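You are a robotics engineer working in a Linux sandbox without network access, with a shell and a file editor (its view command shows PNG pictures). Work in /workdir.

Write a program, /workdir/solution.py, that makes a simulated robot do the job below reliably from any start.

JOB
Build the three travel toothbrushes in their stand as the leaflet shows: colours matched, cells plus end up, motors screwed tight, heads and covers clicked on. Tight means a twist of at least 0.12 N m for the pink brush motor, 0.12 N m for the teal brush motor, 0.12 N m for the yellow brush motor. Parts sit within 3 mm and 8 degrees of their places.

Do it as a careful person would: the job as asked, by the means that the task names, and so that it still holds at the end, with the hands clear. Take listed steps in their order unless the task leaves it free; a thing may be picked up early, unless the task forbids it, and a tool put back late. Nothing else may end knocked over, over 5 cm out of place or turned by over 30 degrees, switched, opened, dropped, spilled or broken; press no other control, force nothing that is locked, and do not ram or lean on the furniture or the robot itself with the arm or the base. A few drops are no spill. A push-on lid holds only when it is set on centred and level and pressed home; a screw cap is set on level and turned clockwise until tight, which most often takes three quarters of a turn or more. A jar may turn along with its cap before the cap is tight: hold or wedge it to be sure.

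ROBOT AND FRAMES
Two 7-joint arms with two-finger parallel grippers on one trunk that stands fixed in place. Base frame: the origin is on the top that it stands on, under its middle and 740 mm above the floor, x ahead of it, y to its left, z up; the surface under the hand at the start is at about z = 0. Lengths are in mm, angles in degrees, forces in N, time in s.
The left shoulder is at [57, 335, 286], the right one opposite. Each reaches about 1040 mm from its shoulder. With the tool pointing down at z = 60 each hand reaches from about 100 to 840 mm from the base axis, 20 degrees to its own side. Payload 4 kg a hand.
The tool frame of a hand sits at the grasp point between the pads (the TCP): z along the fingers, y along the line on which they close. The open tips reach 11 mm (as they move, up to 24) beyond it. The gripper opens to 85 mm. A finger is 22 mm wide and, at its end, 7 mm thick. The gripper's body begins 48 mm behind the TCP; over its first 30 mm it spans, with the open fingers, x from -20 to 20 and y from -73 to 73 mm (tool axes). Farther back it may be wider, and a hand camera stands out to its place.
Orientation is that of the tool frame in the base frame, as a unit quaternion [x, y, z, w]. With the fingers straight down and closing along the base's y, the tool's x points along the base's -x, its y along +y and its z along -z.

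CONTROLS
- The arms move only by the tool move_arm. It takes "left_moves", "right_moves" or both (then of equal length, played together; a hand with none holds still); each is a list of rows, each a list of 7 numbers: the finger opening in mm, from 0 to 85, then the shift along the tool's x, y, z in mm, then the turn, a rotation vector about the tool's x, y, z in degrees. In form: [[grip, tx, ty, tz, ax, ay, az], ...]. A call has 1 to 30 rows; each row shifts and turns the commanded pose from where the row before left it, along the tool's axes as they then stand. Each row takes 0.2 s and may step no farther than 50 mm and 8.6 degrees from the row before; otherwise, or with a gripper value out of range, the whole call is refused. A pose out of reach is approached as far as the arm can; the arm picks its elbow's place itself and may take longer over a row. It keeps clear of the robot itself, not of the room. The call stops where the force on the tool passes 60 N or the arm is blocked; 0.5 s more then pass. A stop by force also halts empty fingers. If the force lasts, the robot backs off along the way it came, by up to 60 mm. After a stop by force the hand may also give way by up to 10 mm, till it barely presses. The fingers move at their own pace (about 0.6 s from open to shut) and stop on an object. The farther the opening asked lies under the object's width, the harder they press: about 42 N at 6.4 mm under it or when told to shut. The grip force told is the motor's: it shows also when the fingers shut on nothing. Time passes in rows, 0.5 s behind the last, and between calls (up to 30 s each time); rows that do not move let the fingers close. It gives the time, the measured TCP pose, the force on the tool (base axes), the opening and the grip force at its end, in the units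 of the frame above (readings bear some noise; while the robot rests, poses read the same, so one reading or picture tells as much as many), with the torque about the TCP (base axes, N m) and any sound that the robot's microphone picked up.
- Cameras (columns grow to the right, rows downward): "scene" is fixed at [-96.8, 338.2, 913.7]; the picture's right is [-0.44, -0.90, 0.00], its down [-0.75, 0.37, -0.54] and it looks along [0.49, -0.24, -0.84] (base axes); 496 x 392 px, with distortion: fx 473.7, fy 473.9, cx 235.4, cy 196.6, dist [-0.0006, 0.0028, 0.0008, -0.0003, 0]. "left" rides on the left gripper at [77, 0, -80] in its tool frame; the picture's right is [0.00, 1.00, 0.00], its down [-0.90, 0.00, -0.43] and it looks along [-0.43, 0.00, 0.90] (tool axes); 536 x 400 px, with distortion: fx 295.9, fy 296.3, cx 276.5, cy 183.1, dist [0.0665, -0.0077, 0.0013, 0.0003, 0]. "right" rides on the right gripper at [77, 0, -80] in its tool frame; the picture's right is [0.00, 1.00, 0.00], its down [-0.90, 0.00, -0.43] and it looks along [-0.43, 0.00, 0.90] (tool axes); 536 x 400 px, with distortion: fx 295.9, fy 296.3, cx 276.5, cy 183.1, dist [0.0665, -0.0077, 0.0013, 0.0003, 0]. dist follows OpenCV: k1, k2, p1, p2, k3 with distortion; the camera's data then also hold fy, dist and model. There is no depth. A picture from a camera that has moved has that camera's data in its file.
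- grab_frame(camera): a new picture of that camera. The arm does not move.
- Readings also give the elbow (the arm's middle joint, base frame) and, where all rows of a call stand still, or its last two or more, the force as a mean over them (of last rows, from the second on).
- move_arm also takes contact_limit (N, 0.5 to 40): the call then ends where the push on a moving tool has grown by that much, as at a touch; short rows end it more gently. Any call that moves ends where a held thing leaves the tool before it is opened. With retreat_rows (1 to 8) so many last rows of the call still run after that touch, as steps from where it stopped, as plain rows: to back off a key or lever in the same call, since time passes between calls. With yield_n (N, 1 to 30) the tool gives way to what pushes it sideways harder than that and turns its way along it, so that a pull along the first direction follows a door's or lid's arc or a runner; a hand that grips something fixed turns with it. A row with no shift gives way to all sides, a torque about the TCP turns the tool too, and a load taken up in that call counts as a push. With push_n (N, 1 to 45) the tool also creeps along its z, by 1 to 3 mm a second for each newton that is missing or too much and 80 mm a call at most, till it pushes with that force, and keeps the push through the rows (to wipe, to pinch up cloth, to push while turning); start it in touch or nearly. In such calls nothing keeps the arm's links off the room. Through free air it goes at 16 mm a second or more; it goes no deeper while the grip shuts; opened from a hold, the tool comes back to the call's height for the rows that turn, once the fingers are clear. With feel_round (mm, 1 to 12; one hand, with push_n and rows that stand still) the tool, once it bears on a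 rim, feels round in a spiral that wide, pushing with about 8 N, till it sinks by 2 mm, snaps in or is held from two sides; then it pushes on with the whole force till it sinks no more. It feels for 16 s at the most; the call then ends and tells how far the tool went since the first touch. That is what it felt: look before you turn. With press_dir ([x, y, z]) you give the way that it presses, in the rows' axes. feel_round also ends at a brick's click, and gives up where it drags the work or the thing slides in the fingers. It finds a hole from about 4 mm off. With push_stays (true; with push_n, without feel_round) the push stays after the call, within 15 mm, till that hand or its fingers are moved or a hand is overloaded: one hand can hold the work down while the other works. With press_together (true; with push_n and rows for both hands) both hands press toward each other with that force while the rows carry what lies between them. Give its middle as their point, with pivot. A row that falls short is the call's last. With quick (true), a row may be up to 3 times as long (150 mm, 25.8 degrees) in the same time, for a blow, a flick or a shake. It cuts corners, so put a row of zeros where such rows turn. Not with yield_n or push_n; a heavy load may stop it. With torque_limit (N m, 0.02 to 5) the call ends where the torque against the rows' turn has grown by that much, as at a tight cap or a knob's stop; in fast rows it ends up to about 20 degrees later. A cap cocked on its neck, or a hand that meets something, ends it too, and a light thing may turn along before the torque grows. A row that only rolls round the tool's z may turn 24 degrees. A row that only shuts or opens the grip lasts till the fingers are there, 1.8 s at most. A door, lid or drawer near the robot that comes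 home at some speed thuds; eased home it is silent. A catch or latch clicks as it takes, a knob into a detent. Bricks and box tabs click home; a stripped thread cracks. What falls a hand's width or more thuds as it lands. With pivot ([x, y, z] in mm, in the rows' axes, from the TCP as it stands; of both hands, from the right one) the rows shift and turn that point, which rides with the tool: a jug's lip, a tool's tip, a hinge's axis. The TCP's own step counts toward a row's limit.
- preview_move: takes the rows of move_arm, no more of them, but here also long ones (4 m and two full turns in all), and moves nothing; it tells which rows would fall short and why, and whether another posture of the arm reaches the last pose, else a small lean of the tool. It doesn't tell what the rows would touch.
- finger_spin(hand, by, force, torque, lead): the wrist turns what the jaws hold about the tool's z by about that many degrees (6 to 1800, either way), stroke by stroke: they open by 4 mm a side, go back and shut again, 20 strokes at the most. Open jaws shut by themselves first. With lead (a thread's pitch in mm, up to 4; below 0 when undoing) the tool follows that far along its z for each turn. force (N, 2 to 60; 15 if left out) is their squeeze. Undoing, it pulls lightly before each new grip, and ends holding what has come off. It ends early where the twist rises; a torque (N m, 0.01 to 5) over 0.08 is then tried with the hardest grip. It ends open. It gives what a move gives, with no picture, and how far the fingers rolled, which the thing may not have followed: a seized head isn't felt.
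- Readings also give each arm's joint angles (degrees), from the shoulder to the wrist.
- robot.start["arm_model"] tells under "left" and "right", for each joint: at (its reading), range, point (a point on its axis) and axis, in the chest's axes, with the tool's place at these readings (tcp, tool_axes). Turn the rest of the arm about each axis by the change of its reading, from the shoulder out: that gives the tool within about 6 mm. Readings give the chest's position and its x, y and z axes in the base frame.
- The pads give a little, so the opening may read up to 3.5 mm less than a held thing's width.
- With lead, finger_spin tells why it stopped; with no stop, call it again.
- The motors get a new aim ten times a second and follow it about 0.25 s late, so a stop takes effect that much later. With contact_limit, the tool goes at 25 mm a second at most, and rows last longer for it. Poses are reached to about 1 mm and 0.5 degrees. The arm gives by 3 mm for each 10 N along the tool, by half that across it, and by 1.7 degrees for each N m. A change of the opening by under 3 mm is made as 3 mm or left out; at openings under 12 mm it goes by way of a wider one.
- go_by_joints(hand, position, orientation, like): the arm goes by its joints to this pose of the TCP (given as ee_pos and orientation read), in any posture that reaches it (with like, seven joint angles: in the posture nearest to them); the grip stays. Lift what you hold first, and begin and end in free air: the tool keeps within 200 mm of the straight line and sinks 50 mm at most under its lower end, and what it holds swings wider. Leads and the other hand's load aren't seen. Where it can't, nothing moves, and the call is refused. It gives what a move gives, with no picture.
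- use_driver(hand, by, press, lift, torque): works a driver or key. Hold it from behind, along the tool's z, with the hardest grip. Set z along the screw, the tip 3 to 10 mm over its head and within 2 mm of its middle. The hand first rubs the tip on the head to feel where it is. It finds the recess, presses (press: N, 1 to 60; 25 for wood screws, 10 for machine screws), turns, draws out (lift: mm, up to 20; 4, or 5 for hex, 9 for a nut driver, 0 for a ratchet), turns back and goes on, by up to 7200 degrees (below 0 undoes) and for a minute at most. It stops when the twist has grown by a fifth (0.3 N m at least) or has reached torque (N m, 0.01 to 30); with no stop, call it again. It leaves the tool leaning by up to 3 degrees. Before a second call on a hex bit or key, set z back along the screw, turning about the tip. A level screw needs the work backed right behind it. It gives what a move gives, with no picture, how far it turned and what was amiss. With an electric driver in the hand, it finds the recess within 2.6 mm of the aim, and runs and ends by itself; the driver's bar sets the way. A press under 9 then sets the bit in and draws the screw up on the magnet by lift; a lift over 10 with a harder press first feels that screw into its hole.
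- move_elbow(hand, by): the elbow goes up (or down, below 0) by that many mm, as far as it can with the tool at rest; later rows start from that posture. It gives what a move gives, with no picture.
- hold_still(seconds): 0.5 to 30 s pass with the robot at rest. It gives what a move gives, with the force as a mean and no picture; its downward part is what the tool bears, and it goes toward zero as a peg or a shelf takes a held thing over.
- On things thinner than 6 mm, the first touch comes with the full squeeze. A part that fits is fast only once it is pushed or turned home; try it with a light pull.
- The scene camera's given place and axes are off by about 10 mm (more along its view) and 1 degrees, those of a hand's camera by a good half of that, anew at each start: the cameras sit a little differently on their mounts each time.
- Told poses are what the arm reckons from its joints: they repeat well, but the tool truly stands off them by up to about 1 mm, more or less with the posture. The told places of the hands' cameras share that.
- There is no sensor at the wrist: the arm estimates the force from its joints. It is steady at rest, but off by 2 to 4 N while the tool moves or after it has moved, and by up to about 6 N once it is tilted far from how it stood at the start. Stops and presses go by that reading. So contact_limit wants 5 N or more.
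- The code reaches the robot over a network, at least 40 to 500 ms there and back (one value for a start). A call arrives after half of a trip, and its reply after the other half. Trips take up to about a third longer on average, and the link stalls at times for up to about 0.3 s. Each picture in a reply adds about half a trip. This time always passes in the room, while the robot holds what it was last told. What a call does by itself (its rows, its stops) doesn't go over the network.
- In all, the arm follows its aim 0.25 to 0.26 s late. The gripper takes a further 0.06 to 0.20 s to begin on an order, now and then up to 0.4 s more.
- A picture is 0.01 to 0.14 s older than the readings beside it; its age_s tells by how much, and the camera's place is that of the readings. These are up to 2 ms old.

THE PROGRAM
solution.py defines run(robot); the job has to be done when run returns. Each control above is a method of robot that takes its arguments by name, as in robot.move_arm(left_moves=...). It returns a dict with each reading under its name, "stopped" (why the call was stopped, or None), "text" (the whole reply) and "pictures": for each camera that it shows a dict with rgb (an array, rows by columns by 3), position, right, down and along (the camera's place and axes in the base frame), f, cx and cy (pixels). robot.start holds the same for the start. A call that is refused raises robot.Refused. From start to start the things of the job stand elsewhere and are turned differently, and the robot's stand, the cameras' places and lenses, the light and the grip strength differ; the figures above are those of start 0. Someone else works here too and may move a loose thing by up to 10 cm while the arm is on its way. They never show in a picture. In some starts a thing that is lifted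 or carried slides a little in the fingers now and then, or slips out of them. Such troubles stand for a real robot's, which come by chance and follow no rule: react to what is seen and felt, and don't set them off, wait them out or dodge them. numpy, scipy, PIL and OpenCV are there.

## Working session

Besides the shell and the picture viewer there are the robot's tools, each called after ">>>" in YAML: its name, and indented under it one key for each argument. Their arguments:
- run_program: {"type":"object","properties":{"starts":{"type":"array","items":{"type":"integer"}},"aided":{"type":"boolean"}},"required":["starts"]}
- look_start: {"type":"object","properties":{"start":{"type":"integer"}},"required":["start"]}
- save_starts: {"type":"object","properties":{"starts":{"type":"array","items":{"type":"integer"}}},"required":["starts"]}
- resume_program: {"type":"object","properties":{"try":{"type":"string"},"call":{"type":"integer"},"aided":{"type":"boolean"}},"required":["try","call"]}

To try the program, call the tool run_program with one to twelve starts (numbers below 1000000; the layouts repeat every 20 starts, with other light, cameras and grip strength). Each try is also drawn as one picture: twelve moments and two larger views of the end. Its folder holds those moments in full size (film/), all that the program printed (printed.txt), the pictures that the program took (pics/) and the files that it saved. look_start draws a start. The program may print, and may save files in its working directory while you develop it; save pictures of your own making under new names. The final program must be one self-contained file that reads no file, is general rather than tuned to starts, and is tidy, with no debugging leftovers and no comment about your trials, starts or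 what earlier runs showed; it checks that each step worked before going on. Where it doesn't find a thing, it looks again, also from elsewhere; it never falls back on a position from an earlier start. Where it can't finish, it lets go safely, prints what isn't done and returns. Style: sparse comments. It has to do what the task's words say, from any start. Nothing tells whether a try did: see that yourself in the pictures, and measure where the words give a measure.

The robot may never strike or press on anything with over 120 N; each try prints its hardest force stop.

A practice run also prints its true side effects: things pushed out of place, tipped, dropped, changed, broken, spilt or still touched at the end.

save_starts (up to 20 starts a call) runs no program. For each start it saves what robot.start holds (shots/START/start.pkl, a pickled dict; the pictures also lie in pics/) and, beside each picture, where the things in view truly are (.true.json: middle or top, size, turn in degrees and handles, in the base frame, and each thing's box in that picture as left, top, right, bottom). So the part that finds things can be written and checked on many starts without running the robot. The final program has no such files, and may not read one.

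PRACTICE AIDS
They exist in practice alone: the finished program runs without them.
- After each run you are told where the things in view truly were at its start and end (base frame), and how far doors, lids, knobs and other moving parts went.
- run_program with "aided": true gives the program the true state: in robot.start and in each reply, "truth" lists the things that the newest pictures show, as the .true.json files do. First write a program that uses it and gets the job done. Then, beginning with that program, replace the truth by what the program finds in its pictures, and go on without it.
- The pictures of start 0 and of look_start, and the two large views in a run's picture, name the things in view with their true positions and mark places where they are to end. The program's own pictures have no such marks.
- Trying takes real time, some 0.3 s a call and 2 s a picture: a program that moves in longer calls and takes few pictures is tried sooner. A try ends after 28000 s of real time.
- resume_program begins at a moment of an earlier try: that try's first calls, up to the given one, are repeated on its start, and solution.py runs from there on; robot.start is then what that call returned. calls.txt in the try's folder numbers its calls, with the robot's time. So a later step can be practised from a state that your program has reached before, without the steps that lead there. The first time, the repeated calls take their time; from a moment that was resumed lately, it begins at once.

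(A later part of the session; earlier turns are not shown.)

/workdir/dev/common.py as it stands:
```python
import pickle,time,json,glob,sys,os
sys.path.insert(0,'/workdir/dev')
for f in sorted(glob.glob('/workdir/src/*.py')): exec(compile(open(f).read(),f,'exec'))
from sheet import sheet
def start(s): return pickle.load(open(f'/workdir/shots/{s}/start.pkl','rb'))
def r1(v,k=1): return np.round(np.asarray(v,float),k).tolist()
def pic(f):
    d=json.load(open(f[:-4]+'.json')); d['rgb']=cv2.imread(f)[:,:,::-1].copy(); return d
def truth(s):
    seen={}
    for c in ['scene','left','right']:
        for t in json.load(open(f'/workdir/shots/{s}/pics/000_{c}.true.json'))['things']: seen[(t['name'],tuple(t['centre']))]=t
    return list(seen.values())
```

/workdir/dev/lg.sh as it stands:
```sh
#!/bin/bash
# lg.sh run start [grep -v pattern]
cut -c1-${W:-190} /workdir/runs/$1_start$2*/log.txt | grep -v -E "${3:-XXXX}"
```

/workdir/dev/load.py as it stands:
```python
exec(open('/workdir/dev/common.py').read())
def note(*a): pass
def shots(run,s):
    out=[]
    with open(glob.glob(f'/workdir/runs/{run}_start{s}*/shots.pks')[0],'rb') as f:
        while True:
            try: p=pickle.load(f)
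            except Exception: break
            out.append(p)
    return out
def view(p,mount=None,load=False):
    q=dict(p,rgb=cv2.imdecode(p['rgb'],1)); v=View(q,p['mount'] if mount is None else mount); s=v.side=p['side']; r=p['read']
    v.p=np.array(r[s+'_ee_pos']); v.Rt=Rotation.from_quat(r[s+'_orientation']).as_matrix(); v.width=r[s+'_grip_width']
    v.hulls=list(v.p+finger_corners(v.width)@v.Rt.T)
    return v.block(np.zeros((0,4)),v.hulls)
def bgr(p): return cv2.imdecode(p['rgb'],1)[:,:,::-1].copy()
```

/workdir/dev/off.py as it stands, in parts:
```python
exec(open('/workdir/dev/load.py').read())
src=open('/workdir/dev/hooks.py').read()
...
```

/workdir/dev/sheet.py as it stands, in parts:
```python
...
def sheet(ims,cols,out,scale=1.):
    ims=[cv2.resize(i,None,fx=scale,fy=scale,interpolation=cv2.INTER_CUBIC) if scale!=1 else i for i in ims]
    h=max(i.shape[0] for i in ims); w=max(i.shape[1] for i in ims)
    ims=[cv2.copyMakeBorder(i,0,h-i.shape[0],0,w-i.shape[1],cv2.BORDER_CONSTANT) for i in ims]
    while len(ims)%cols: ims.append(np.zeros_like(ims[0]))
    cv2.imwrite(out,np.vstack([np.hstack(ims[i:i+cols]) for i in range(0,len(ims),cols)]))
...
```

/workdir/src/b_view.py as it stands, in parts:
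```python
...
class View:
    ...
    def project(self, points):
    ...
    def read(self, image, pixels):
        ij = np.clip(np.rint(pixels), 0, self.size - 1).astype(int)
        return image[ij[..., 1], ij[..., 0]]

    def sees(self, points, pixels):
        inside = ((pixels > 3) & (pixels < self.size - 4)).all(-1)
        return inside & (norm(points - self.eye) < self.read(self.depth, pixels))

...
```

View /workdir/view/a.png

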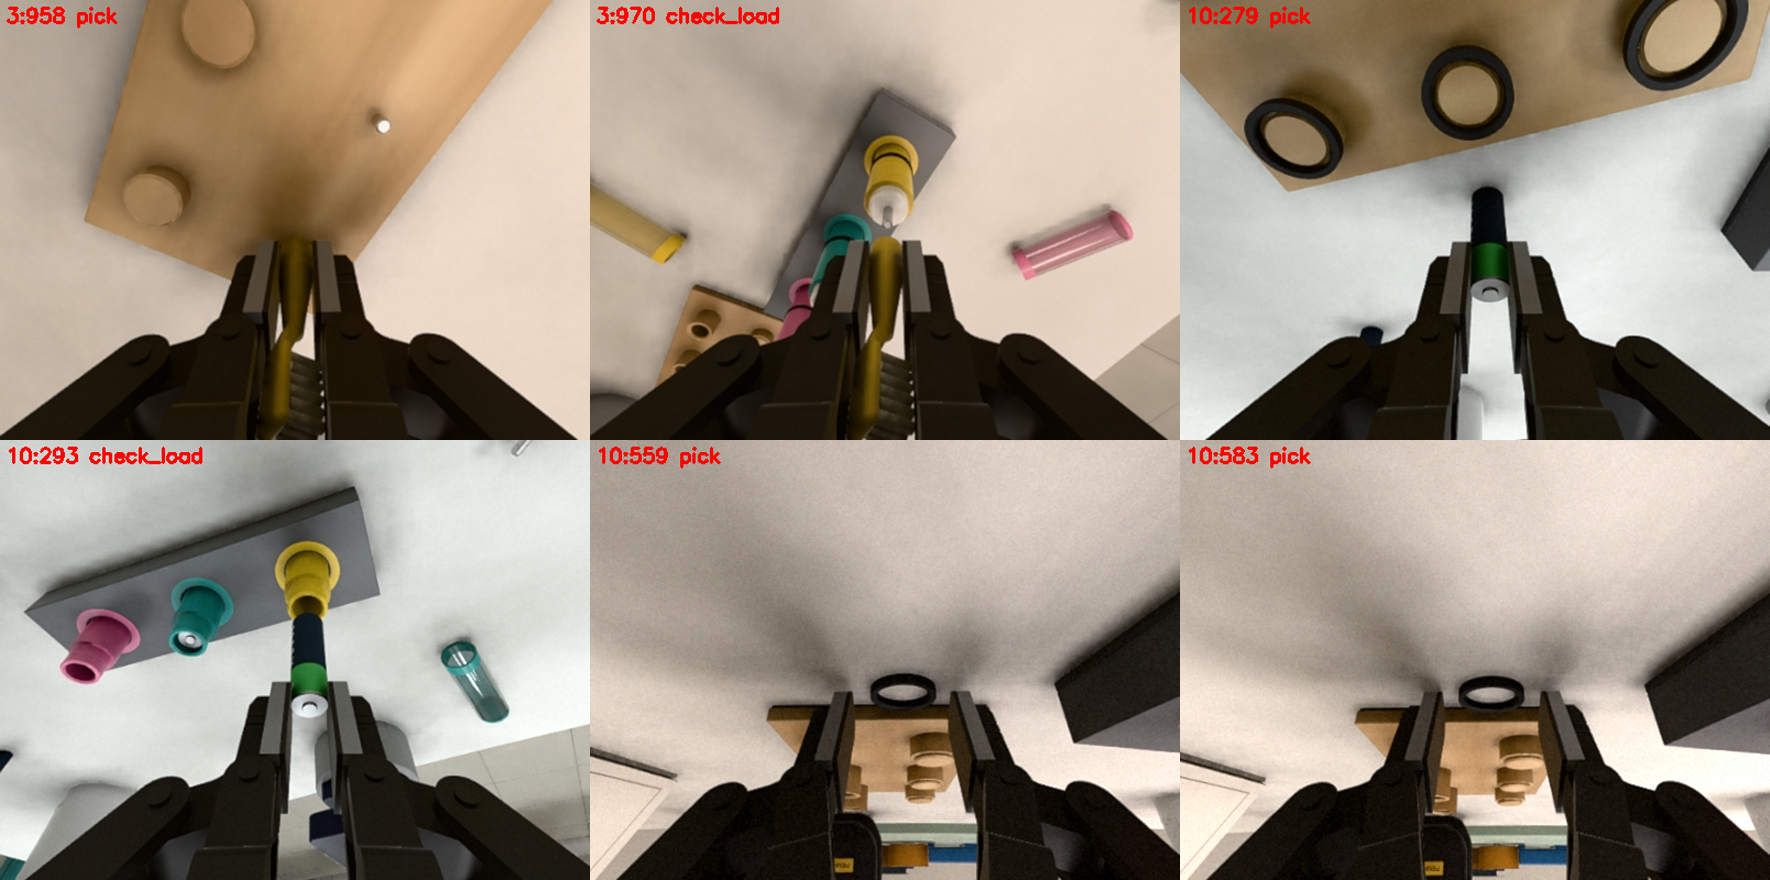

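```bash
cd /workdir && grep -h "gauge" runs/024*/log.txt | awk '{k=$3; a[k]=a[k]" "$4"/"$5} END{for(k in a) print k":"a[k]"\n"}' | cut -c1-1500; W=160 dev/lg.sh 024 11 'felt|push|stroke|TRUE|measure|gauge' | awk '/== cover teal/{f=1} f' | head -5; grep search runs/024*/log.txt | cut -c5-220 | sed 's/np.float64//g'; cat > /tmp/v2.py <<'EOF'
exec(open('/workdir/dev/load.py').read())
ims=[]
def crop(p,c,h=70):
    v=view(p); u=v.project(np.array(c,float))
    if not v.sees(np.array(c,float),u): return
    x0=int(np.clip(u[0]-h,0,536-2*h)); y0=int(np.clip(u[1]-h,0,400-2*h)); im=cv2.resize(bgr(p)[y0:y0+2*h,x0:x0+2*h],(280,280),interpolation=cv2.INTER_CUBIC)
    cv2.putText(im,f"{p['n']}",(5,20),0,.6,(0,0,255),2); ims.append(im)
for p in [p for p in shots('024',9) if p['stack'][0]=='survey'][:40:3]: crop(p,(201,-70,21),50)
ims=ims[:6]
for p in [p for p in shots('024',14) if p['step']==('cover','teal') and p['stack'][2]=='examine'][:6]: crop(p,(437,60,100),130)
sheet(ims,6,'/workdir/view/a.png',1)
EOF
python3 /tmp/v2.py
```

```text
motor: 49.1/0.14 55.6/0.95 51.8/0.93 55.3/1.0 51.2/0.98 54.7/0.96 51.0/1.0 55.0/0.97 51.8/0.95 55.1/0.92 51.3/0.95 55.2/1.0 51.2/0.95 55.1/0.08 55.4/0.98 52.2/0.99 55.6/1.0 51.8/0.95 55.4/0.95 52.0/0.94 55.7/0.98 51.7/0.94 55.5/0.99 51.6/0.97 54.9/0.95 50.5/0.98 55.8/0.98 55.7/0.98 55.7/0.98 55.7/0.98 55.9/0.98 55.9/1.0 55.4/0.93 52.3/0.87 51.5/0.14 55.6/1.0 51.4/1.0 55.4/0.99 51.7/0.92 55.8/0.93 52.1/0.93 55.1/0.96 51.5/0.99 56.0/0.99 52.1/0.95

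ring: 47.5/0.99 48.5/0.35 47.8/0.98 50.6/0.32 51.4/0.3 49.9/0.26 50.9/0.31 51.7/0.27 47.4/0.96 47.7/0.98 47.9/0.94 48.0/0.99 47.6/0.92 47.9/0.97 48.0/0.95 47.9/0.94 48.2/0.94 47.8/0.98 47.8/0.96 48.0/0.96 47.7/0.99 47.9/0.96 47.7/0.97 47.7/0.98 47.7/0.93 47.8/0.96 47.9/0.99 47.9/0.96 48.2/0.91

cover: 88.5/0.11 87.6/0.15 88.2/0.12 88.7/0.15 88.1/0.12 92.4/0.76 92.6/0.57 92.5/0.71 93.0/0.79 95.0/0.12 93.1/0.73 93.1/0.62 92.6/0.63 91.9/0.56 92.5/0.66 93.4/0.72 92.6/0.73 92.7/0.75 92.4/0.71 94.4/0.41 90.7/0.64 94.1/0.45 95.5/0.45 91.2/0.8 93.7/0.62 93.6/0.59 92.3/0.67 93.5/0.74 92.6/0.72 93.4/0.91 92.8/0.62 91.3/0.52 92.8/0.75 92.8/0.7 84.4/0.23 88.0/0.16 84.1/0.26 91.9/0.08 84.3/0.24

head: 100.6/1.0 101.0/1.0 101.7/1.0 101.3/1.0 101.8/1.0 104.7/0.97 102.5/1.0 100.6/1.0 101.4/0.93 100.0/0.05 102.2/1.0 101.0/1.0 101.3/1.0 102.1/0.97 101.0/1.0 101.9/1.0 101.5/1.0 102.3/1.0 102.0/1.0

handle: 3.3/0.97 3.4/0.99 3.4/0.98 2.8/0.85 3.3/0.94 3.2/0.81 3.5/0.95 3.2/0.99 3.6/1.0 3.2/0.91 3.3/0.98 3.3/0.99 3.2/0.94 3.3/0.99 2.9/0.98 3.3/1.0 3.1/0.98 3.8/0.98 3.3/0.96 3.0/0.97 3.5/0.97 3.3/0.89 3.6/0.98 4.0/1.0

[1887|100|1053] == cover teal brush
[1887|100|1053]   plan teal cover left 20.5 False
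[1890|103|1054] !! teal brush, cover: the left arm finds no clear way
[1890|103|1054] 
[1907|103|1065]   plan teal cover left 20.5 False
/024_start10/log.txt:[182|24|84] search: boards 2 missing [] weak [('yellow motor', (0.52))]
/024_start10/log.txt:[912|80|545] search: boards 2 missing [] weak []
/024_start11/log.txt:[199|24|84] search: boards 2 missing [] weak []
/024_start11/log.txt:[986|72|538] search: boards 2 missing [] weak []
/024_start12/log.txt:[200|24|84] search: boards 2 missing [] weak [('teal head', (0.6))]
/024_start12/log.txt:[2143|107|1230] search: boards 2 missing [] weak []
/024_start13/log.txt:[182|24|84] search: boards 2 missing [] weak []
/024_start13/log.txt:[637|62|374] search: boards 2 missing [] weak []
/024_start13/log.txt:[1911|118|1150] search: boards 2 missing [] weak []
/024_start14/log.txt:[178|22|84] search: boards 2 missing [] weak []
/024_start14/log.txt:[1702|94|1093] search: boards 2 missing [('cover', 'teal')] weak []
/024_start15/log.txt:[178|21|85] search: boards 2 missing [('head', 'teal'), ('cover', 'yellow')] weak []
/024_start3/log.txt:[203|24|83] search: boards 3 missing [] weak []
/024_start9/log.txt:[202|24|83] search: boards 2 missing [('cover', 'yellow')] weak []
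/024_start9/log.txt:[2110|110|1227] search: boards 2 missing [('cover', 'yellow')] weak []
/024_start9/log.txt:[2207|115|1277] search: boards 2 missing [('cover', 'yellow')] weak []
/024_start9/log.txt:[2313|119|1328] search: boards 2 missing [('cover', 'yellow')] weak []
/024_start9/log.txt:[2410|124|1378] search: boards 2 missing [('cover', 'yellow')] weak []
/024_start9/log.txt:[2525|129|1431] search: boards 2 missing [('cover', 'yellow')] weak []
/024_start9/log.txt:[2626|134|1483] search: boards 2 missing [('cover', 'yellow')] weak []
```

View /workdir/view/a.png

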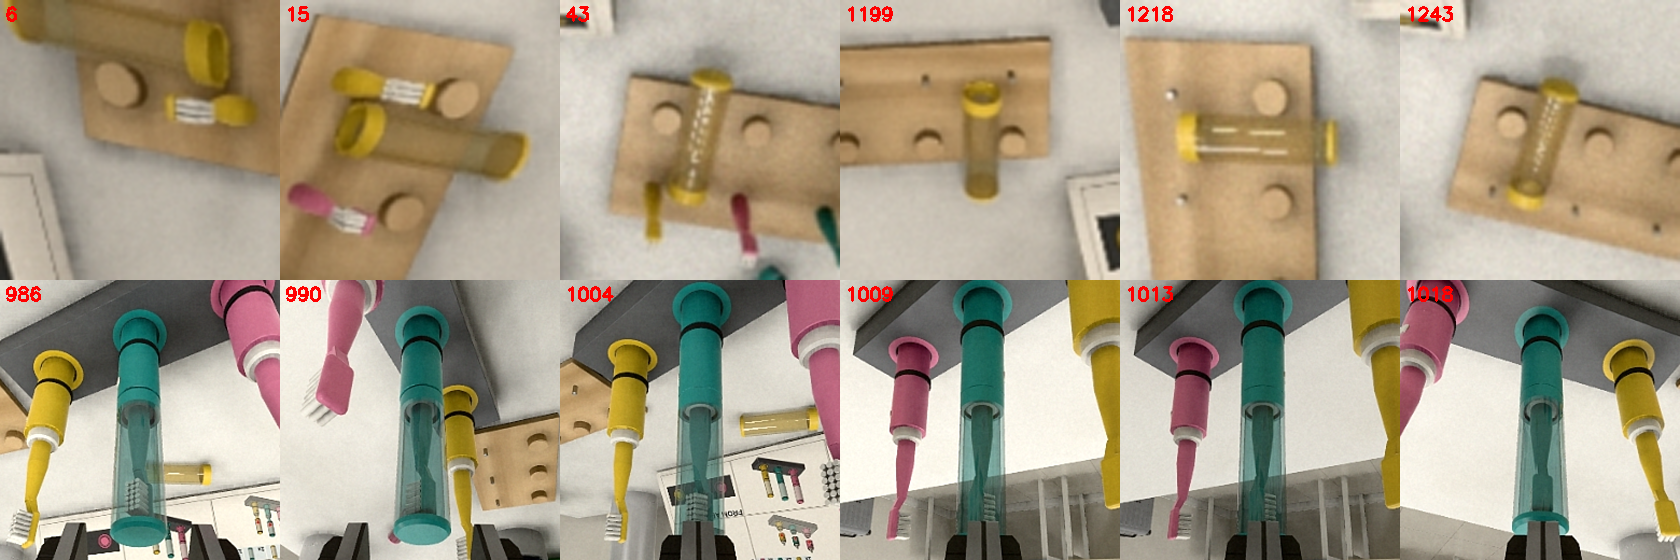

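```bash
cd /workdir && wc -l src/*.py && cat src/a_geom.py src/b_view.py src/c_fit.py
```

```text
   80 src/a_geom.py
  121 src/b_view.py
  202 src/c_fit.py
   90 src/d_kin.py
   76 src/e_body.py
  357 src/f_find.py
  335 src/g_arm.py
  143 src/h_job.py
  459 src/i_work.py
 1863 total
"""Builds the three travel toothbrushes in their stand, step by step as the leaflet shows.

Lengths are in mm. A pose is a point and a rotation matrix in the base frame.
"""
import itertools
from collections import namedtuple

import cv2
import numpy as np
from scipy.ndimage import map_coordinates
from scipy.optimize import least_squares
from scipy.spatial.distance import cdist
from scipy.spatial.transform import Rotation

UP = np.array([0.0, 0.0, 1.0])
COLOURS = ("pink", "teal", "yellow")


class Trouble(Exception):
    """A step that did not work out."""


def norm(v):
    return np.linalg.norm(v, axis=-1)


def unit(v):
    v = np.asarray(v, float)
    return v / (np.linalg.norm(v, axis=-1, keepdims=True) + 1e-12)


def at(p, z):
    return np.array([p[0], p[1], z], float)


def ramp(x, zero, one):
    return np.clip((x - zero) / (one - zero), 0, 1)


def lattice(*axes):
    return np.stack(np.meshgrid(*axes, indexing="ij"), -1).reshape(-1, len(axes)).astype(float)


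def heading(degrees):
    a = np.radians(degrees)
    return np.stack([np.cos(a), np.sin(a), 0 * a], -1)


def bearing(v):
    return float(np.degrees(np.arctan2(v[1], v[0])))


def turn(axis, degrees):
    return Rotation.from_rotvec(unit(axis) * degrees, degrees=True).as_matrix()


def angle(a, b):
    return float(np.degrees(np.arccos(np.clip(unit(a) @ unit(b), -1, 1))))


def across(axis):
    """Two unit vectors square to the axis and to each other."""
    u = unit(np.cross(UP if abs(axis[2]) < 0.9 else [0.0, 1.0, 0.0], axis))
    return u, np.cross(axis, u)


def hand_frame(yaw, lean=0.0):
    """Fingers down with the camera facing along yaw; a lean tips the fingers that way too."""
    ahead = heading(yaw)
    side = np.cross(UP, ahead)
    return turn(side, -lean) @ np.column_stack([-ahead, side, -UP])


def balls(points, radius):
    points = np.reshape(points, (-1, 3))
    return np.column_stack([points, np.broadcast_to(radius, len(points))])


def rod(a, b, radius):
    return balls(np.linspace(a, b, 2 + int(norm(np.subtract(b, a)) / (0.6 * radius))), radius)


# ---------------------------------------------------------------- pictures

# Mixes of red, green and blue in which a colour's edges stand out.
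CUES = {
    "pink": (1.0, -1.0, 0.0),
    "teal": (-1.0, 0.5, 0.5),
    "yellow": (0.4, 0.6, -1.0),
    "green": (-0.5, 1.0, -0.5),
    "dark": (-0.33, -0.33, -0.33),
}
# The hues at which a colour begins, is full, begins to fade and ends; and its saturation when solid.
TINTS = {
    "pink": ((305, 320, 360, 374), 0.40),
    "teal": ((120, 150, 195, 210), 0.55),
    "yellow": ((39, 44, 62, 70), 0.65),
    "green": ((95, 110, 148, 160), 0.42),
    "wood": ((16, 24, 44, 52), 0.27),
}
# The brightness at which a shade begins, and at which it is full.
SHADES = {"dark": (0.6, 0.25), "black": (0.36, 0.28)}


class View:
    """A picture with its camera; mount corrects the told camera pose (turn, shift)."""

    def __init__(self, pic, mount=np.zeros(6)):
        self.pic = pic
        self.rgb = np.asarray(pic["rgb"])
        self.size = np.array(self.rgb.shape[1::-1])
        u, _, vt = np.linalg.svd(np.column_stack([pic["right"], pic["down"], pic["along"]]))
        self.told = u @ vt
        self.focal = np.array([pic["f"], pic.get("fy", pic["f"])])
        self.centre = np.array([pic["cx"], pic["cy"]])
        self.dist = np.asarray(pic.get("dist", np.zeros(5)), float)
        self.depth = np.full(self.rgb.shape[:2], 1e4, np.float32)
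        self.remount(mount)
        sample = self.rgb[::4, ::4].reshape(-1, 3).astype(float)
        top = sample.max(1)
        grey = sample[(top - sample.min(1) < 0.25 * top) & (top > 70) & (top < 250)]
        cast = np.median(grey / grey.mean(1, keepdims=True), 0) if len(grey) > 50 else np.ones(3)
        white = cast * max(np.percentile(sample.mean(1), 80), 120)
        self.hsv = cv2.split(cv2.cvtColor((self.rgb / white).astype(np.float32), cv2.COLOR_RGB2HSV))
        self.maps = {}

    def remount(self, mount):
        self.R = self.told @ Rotation.from_rotvec(mount[:3], degrees=True).as_matrix()
        self.eye = np.asarray(self.pic["position"], float) + self.told @ mount[3:]
        return self

    def project(self, points):
        c = (np.asarray(points, float) - self.eye) @ self.R
        depth = np.maximum(c[..., 2], 1.0)
        x, y = c[..., 0] / depth, c[..., 1] / depth
        k1, k2, p1, p2, k3 = self.dist
        r2 = np.minimum(x * x + y * y, 2.0)
        f = 1 + r2 * (k1 + r2 * (k2 + r2 * k3))
        d = np.stack([x * f + 2 * p1 * x * y + p2 * (r2 + 2 * np.minimum(x * x, 2.0)),
                      y * f + p1 * (r2 + 2 * np.minimum(y * y, 2.0)) + 2 * p2 * x * y], -1)
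        return d * self.focal + self.centre

    def rays(self, pixels):
        pixels = np.asarray(pixels, float)
        flat = ((pixels - self.centre) / self.focal).reshape(-1, 1, 2)
        xy = cv2.undistortPoints(flat, np.eye(3), self.dist).reshape(pixels.shape)
        return unit(np.concatenate([xy, np.ones_like(xy[..., :1])], -1) @ self.R.T)

    def read(self, image, pixels):
        ij = np.clip(np.rint(pixels), 0, self.size - 1).astype(int)
        return image[ij[..., 1], ij[..., 0]]

    def sees(self, points, pixels):
        inside = ((pixels > 3) & (pixels < self.size - 4)).all(-1)
        return inside & (norm(points - self.eye) < self.read(self.depth, pixels))

    def block(self, spheres, hulls=(), margin=3):
        """Notes what stands in the way: spheres in the room, and convex bodies right at the camera."""
        self.depth[:] = 1e4
        ahead = (spheres[:, :3] - self.eye) @ self.R[:, 2]
        spheres, ahead = spheres[ahead > spheres[:, 3] + 5], ahead[ahead > spheres[:, 3] + 5]
        far, pixels = norm(spheres[:, :3] - self.eye), self.project(spheres[:, :3])
        size = self.focal[0] * spheres[:, 3] * np.sqrt(far / ahead) / ahead + 2
        for k in np.argsort(-far):
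            if (abs(pixels[k] - self.size / 2) < self.size / 2 + size[k]).all():
                cv2.circle(self.depth, tuple(pixels[k].astype(int)), int(size[k]), far[k] - spheres[k, 3], -1)
        for corners in hulls:
            edge = cv2.convexHull(self.project(corners).astype(np.int32))
            cv2.fillConvexPoly(self.depth, edge, 0)
            cv2.polylines(self.depth, [edge], True, 0, 2 * margin)
        return self

    def tint(self, name):
        """How much each pixel has of a colour, from 0 to 1."""
        if name not in self.maps:
            h, s, v = self.hsv
            if name in SHADES:
                amount = ramp(v, *SHADES[name])
            else:
                hues, solid = TINTS[name]
                amount = np.interp(h, hues, (0, 1, 1, 0), period=360) * ramp(s, 0.06, solid) * ramp(v, 0.08, 0.16)
            self.maps[name] = amount.astype(np.float16)
        return self.maps[name]


def agreed(views, names, points, share=0.5):
    """How much of these colours points in the room have, in the share of the views that show the least."""
    keys = np.rint(points.reshape(-1, 3) / 1.5).astype(np.int64) @ [1, 4096, 4096 ** 2]
    _, first, back = np.unique(keys, return_index=True, return_inverse=True)
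    means = []
    for spots in np.array_split(points.reshape(-1, 3)[first], len(first) // 50000 + 1):
        values = np.full((len(views), len(spots)), np.inf, np.float32)
        for row, view in zip(values, views):
            pixels = view.project(spots)
            seen = view.sees(spots, pixels)
            row[seen] = np.max([view.read(view.tint(name), pixels[seen]) for name in names.split()], 0)
        count = np.isfinite(values).sum(0)
        used = np.arange(len(views))[:, None] < np.ceil(share * count)
        mean = np.where(used, np.sort(values, 0), 0).sum(0) / np.maximum(used.sum(0), 1)
        means.append(mean * (count >= min(2, len(views))))
    return np.concatenate(means)[back].reshape(points.shape[:-1])


# ---------------------------------------------------------------- fitting round parts to pictures

class Shape:
    """A round part as a stack of cones (height, radius, height, radius, cue).

    The cue "own" is the part's colour, "clear" its see-through version, None anything else.
    Rims are further circles to be seen (height, radius, cue, 1 if the cue lies inside or else -1).
    Cones in others belong to the parts around it, which hide it or stand behind it.
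    """

    def __init__(self, cones, rims=(), others=()):
        self.cones, self.rims, self.others = cones, rims, list(others)
        self.length = max((c[2] for c in cones), default=0)
        self.radius = max((max(c[1], c[3]) for c in cones if c[4]), default=0)
        self.middle = max((c[2] for c in cones if c[4]), default=0) / 2


SHAPES = {
    "socket": Shape([], [(0, 19.0, "own", 1), (0, 13.85, "own", -1)]),
    "handle": Shape([(0, 11.8, 44, 12.5, "own"), (44, 10.3, 58, 10.3, "own")], [(58, 7.7, "dark", 1)]),
    "cell": Shape([(0, 6.9, 34, 6.9, "dark"), (34, 6.9, 49, 6.9, "green"), (49, 6.9, 50, 6.9, None)]),
    "ring": Shape([(0.6, 13.4, 3.4, 13.4, "dark")], [(2.5, 10.0, "dark", -1)]),
    "motor": Shape([(0, 12.7, 41, 12.7, "own"), (41, 10.1, 49, 10.1, None), (49, 2, 63, 2, None)]),
    "head": Shape([(0, 5.7, 15, 5.8, "own"), (15, 5.8, 38, 3.0, "own"), (38, 3.0, 46, 3.0, None),
                   (46, 8.0, 68, 8.0, None)]),
    "cover": Shape([(0, 12.8, 9, 12.8, "own"), (9, 12.6, 81, 12.6, "clear"), (81, 12.8, 84, 12.8, "own")]),
}


def circle(base, axis, height, radius, count):
    """Points round an axis, and the outward direction at each."""
    u, v = across(axis)
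    a = np.linspace(0, 2 * np.pi, count, endpoint=False)[:, None]
    radial = np.cos(a) * u + np.sin(a) * v
    return base + height * axis + radius * radial, radial


def pierced(eye, points, base, axis, cone):
    """Where the line of sight through each point runs through the cone: in front of it, behind it."""
    h0, r0, h1, r1 = cone[:4]
    d = points - eye
    o = eye - base
    oh, dh = o @ axis, d @ axis
    dh = np.where(abs(dh) < 1e-6, 1e-6, dh)
    op, dp = o - oh * axis, d - dh[:, None] * axis
    ta, tb = (h0 - oh) / dh, (h1 - oh) / dh
    t = np.clip(-(dp @ op) / ((dp * dp).sum(1) + 1e-9), np.minimum(ta, tb), np.maximum(ta, tb))
    radius = r0 + (r1 - r0) * (oh + t * dh - h0) / (h1 - h0)
    hit = norm(op + t[:, None] * dp) < radius + 0.3
    return hit & (t <= 1), hit & (t > 1)


def outline(view, shape, base, axis, spacing=1.5):
    """The pieces of a part's outline: points, their pixels, the normals in the picture, and the cue."""
    pieces = []

    def add(points, along, outward, cue, owner):
        for k, cone in enumerate(shape.cones + shape.others):
            if k != owner and cone[4] != "clear" and len(points):
                front, behind = pierced(view.eye, points, base, axis, cone)
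                keep = ~(front | (behind & (cone[4] in (cue, "green"))))
                points, along, outward = points[keep], along[keep], outward[keep]
        if len(points):
            p = view.project(points)
            t = unit(view.project(points + 0.1 * along) - p)
            n = np.stack([t[:, 1], -t[:, 0]], 1)
            n *= np.sign((n * (view.project(points + 0.1 * outward) - p)).sum(1))[:, None]
            pieces.append((points, p, n, cue))

    o = view.eye - base
    flat = o - (o @ axis) * axis
    for k, (h0, r0, h1, r1, cue) in enumerate(shape.cones):
        if cue in (None, "clear"):
            continue
        for h, r, end in ((h0, r0, -1), (h1, r1, 1)):
            points, radial = circle(base, axis, h, r, int(2 * np.pi * r / spacing))
            facing = (unit(view.eye - points) * radial).sum(1)
            end_seen = (o @ axis - h) * end > 0
            if end_seen and cue == "green" and end > 0:
                keep, outward = facing > 0.25, -radial
            else:
                keep, outward = (facing < 0 if end_seen else facing > 0), radial
            if not (end_seen and end < 0 and k > 0):
                add(points[keep], np.cross(axis, radial)[keep], outward[keep], cue, k)
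        c = (r0 + (r1 - r0) * (o @ axis - h0) / (h1 - h0)) / max(norm(flat), 1e-6)
        if abs(c) < 0.9:
            s = np.linspace(0, 1, max(2, int((h1 - h0) / spacing)) + 2)[1:-1, None]
            for way in (-1, 1):
                radial = c * unit(flat) + way * np.sqrt(1 - c * c) * np.cross(axis, unit(flat))
                a, b = base + h0 * axis + r0 * radial, base + h1 * axis + r1 * radial
                add(a + s * (b - a), np.tile(b - a, (len(s), 1)) / 50, np.tile(radial, (len(s), 1)), cue, k)
    for h, r, cue, sign in shape.rims:
        if o @ axis > h:
            points, radial = circle(base, axis, h, r, int(2 * np.pi * r / spacing))
            owner = max((k for k, c in enumerate(shape.cones) if c[0] <= h <= c[2] and r < c[1]), default=None)
            add(points, np.cross(axis, radial), sign * radial, cue, owner)
    return pieces


def find_edges(view, cue, pixels, normals, reach):
    """Along each normal, the offset and height of the cue's steepest fall."""
    s = np.arange(-reach - 3.0, reach + 3.01, 0.5)
    q = pixels[:, None] + s[None, :, None] * normals[:, None]
    profile = sum(weight * map_coordinates(view.rgb[..., k], [q[..., 1], q[..., 0]], float, order=1, mode="nearest")
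                  for k, weight in enumerate(CUES[cue]))
    fall, s = profile[:, :-4] - profile[:, 4:], s[2:-2]
    best = (fall * np.where(abs(s) <= reach, 1 - 0.4 * (s / reach) ** 2, 0)).argmax(1)
    height = fall[np.arange(len(best)), best]
    weight = np.clip(fall - 0.5 * height[:, None], 0, None) * (abs(s - s[best][:, None]) <= 2)
    return (weight * s).sum(1) / (weight.sum(1) + 1e-9), height


class Fit:
    """A part's pose from its outline in some views.

    spread holds how far the first guess may be off: shifts along, then turns about, the axes of
    frame. A seventh unknown is how much blur widens the part in the pictures.
    """

    def __init__(self, views, shape, colour, base, axis, spread, frame=np.eye(3), reach=8.0, pivot=None):
        base, axis = np.array(base, float), unit(axis)
        pivot = shape.middle if pivot is None else pivot
        spread = np.maximum(np.r_[spread, 0.15], 1e-3)
        self.moved, self.match, self.count, self.edges = np.zeros(7), 0.0, 0, []
        while True:
            centre = base + pivot * axis
            rows, gaps, found, self.edges = [], [], [], []
            for view in views:
                for points, pixels, normals, cue in outline(view, shape, base, axis):
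                    ok = view.sees(points, pixels)
                    if not ok.any():
                        continue
                    points, normals = points[ok], normals[ok]
                    pixels = pixels[ok]
                    gap, height = find_edges(view, colour if cue == "own" else cue, pixels, normals, reach)
                    steps = list(frame.T) + [np.cross(np.radians(e), points - centre) for e in frame.T]
                    moves = view.project(np.array([points + 0.01 * d for d in steps])) - pixels
                    rows.append(np.vstack([(moves * normals).sum(2) / 0.01, np.ones(len(gap))]).T)
                    gaps.append(gap - self.moved[6])
                    found.append(height > 8)
                    self.edges.append([view] + [a[found[-1]] for a in (points, pixels + gap[:, None] * normals, normals)])
            if not rows:
                break
            rows, gaps, found = np.vstack(rows), np.concatenate(gaps), np.concatenate(found)
            step = np.zeros(7)
            for scale in (reach, reach / 2, reach / 4, reach / 4):
                weight = 2.0 * found / (1 + ((gaps - rows @ step) / scale) ** 2) ** 2 / max(1, reach / 2)
                normal = rows.T @ (rows * weight[:, None]) + np.diag(spread ** -2)
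                step = np.linalg.solve(normal, rows.T @ (weight * gaps) - self.moved / spread ** 2)
            self.moved += step
            axis = Rotation.from_rotvec(frame @ step[3:6], degrees=True).apply(axis)
            base = centre + frame @ step[:3] - pivot * axis
            self.count = len(gaps)
            self.match = float((found & (abs(gaps - rows @ step) < 0.9)).mean())
            if reach <= 2.0:
                break
            reach = max(2.0, reach * 0.62)
        self.base, self.axis = base, axis


def likeness(views, shape, colour, base, axis):
    """How well the colours in the pictures overlap with those that the part would show, from 0 to 1."""
    scores = []
    for view in views:
        rims = [view.project(np.vstack([circle(base, axis, h0, r0, 20)[0], circle(base, axis, h1, r1, 20)[0]]))
                for h0, r0, h1, r1, _ in shape.cones]
        middle = base + shape.middle * axis
        border = int(4 * view.focal[0] / norm(middle - view.eye)) + 1
        low = np.maximum(np.vstack(rims).min(0).astype(int) - border, 0)
        high = np.minimum(np.vstack(rims).max(0).astype(int) + border + 1, view.size)
        if (high - low < 5).any() or not view.sees(middle, view.project(middle)):
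            continue
        window = slice(low[1], high[1]), slice(low[0], high[0])

        def filled(pixels):
            mask = np.zeros((high - low)[::-1], np.uint8)
            return cv2.fillConvexPoly(mask, cv2.convexHull(np.int32((pixels - low) * 16)), 1, 8, 4) > 0

        drawn = {cue: np.zeros((high - low)[::-1], np.float32) for *_, cue in shape.cones if cue not in (None, "clear")}
        judged = np.zeros((high - low)[::-1], np.uint8)
        level = (view.eye - base) @ axis
        for cone, rim in sorted(zip(shape.cones, rims), key=lambda c: -abs(c[0][0] + c[0][2] - 2 * level)):
            mask = filled(rim)
            judged |= mask
            for cue, image in drawn.items():
                image[mask] = np.maximum(image[mask], 0.5) if cone[4] == "clear" else cone[4] == cue
        for h, r, cue, sign in shape.rims:
            if sign < 0:
                drawn[cue][filled(view.project(circle(base, axis, h, r, 20)[0]))] = 0
        judged = cv2.dilate(judged, cv2.getStructuringElement(cv2.MORPH_ELLIPSE, (2 * border + 1,) * 2)) > 0
        judged &= view.depth[window] > norm(middle - view.eye)
        both = either = 1e-6
        for cue, image in drawn.items():
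            seen = np.float32(view.tint(colour if cue == "own" else cue)[window])
            if cue == "dark":
                seen = seen * (1 - view.tint("green")[window])
            image = cv2.GaussianBlur(image, (0, 0), 0.8)
            both, either = both + np.minimum(image, seen)[judged].sum(), either + np.maximum(image, seen)[judged].sum()
        scores.append(both / either)
    return float(np.mean(sorted(scores)[len(scores) // 4:])) if scores else 0.0
```

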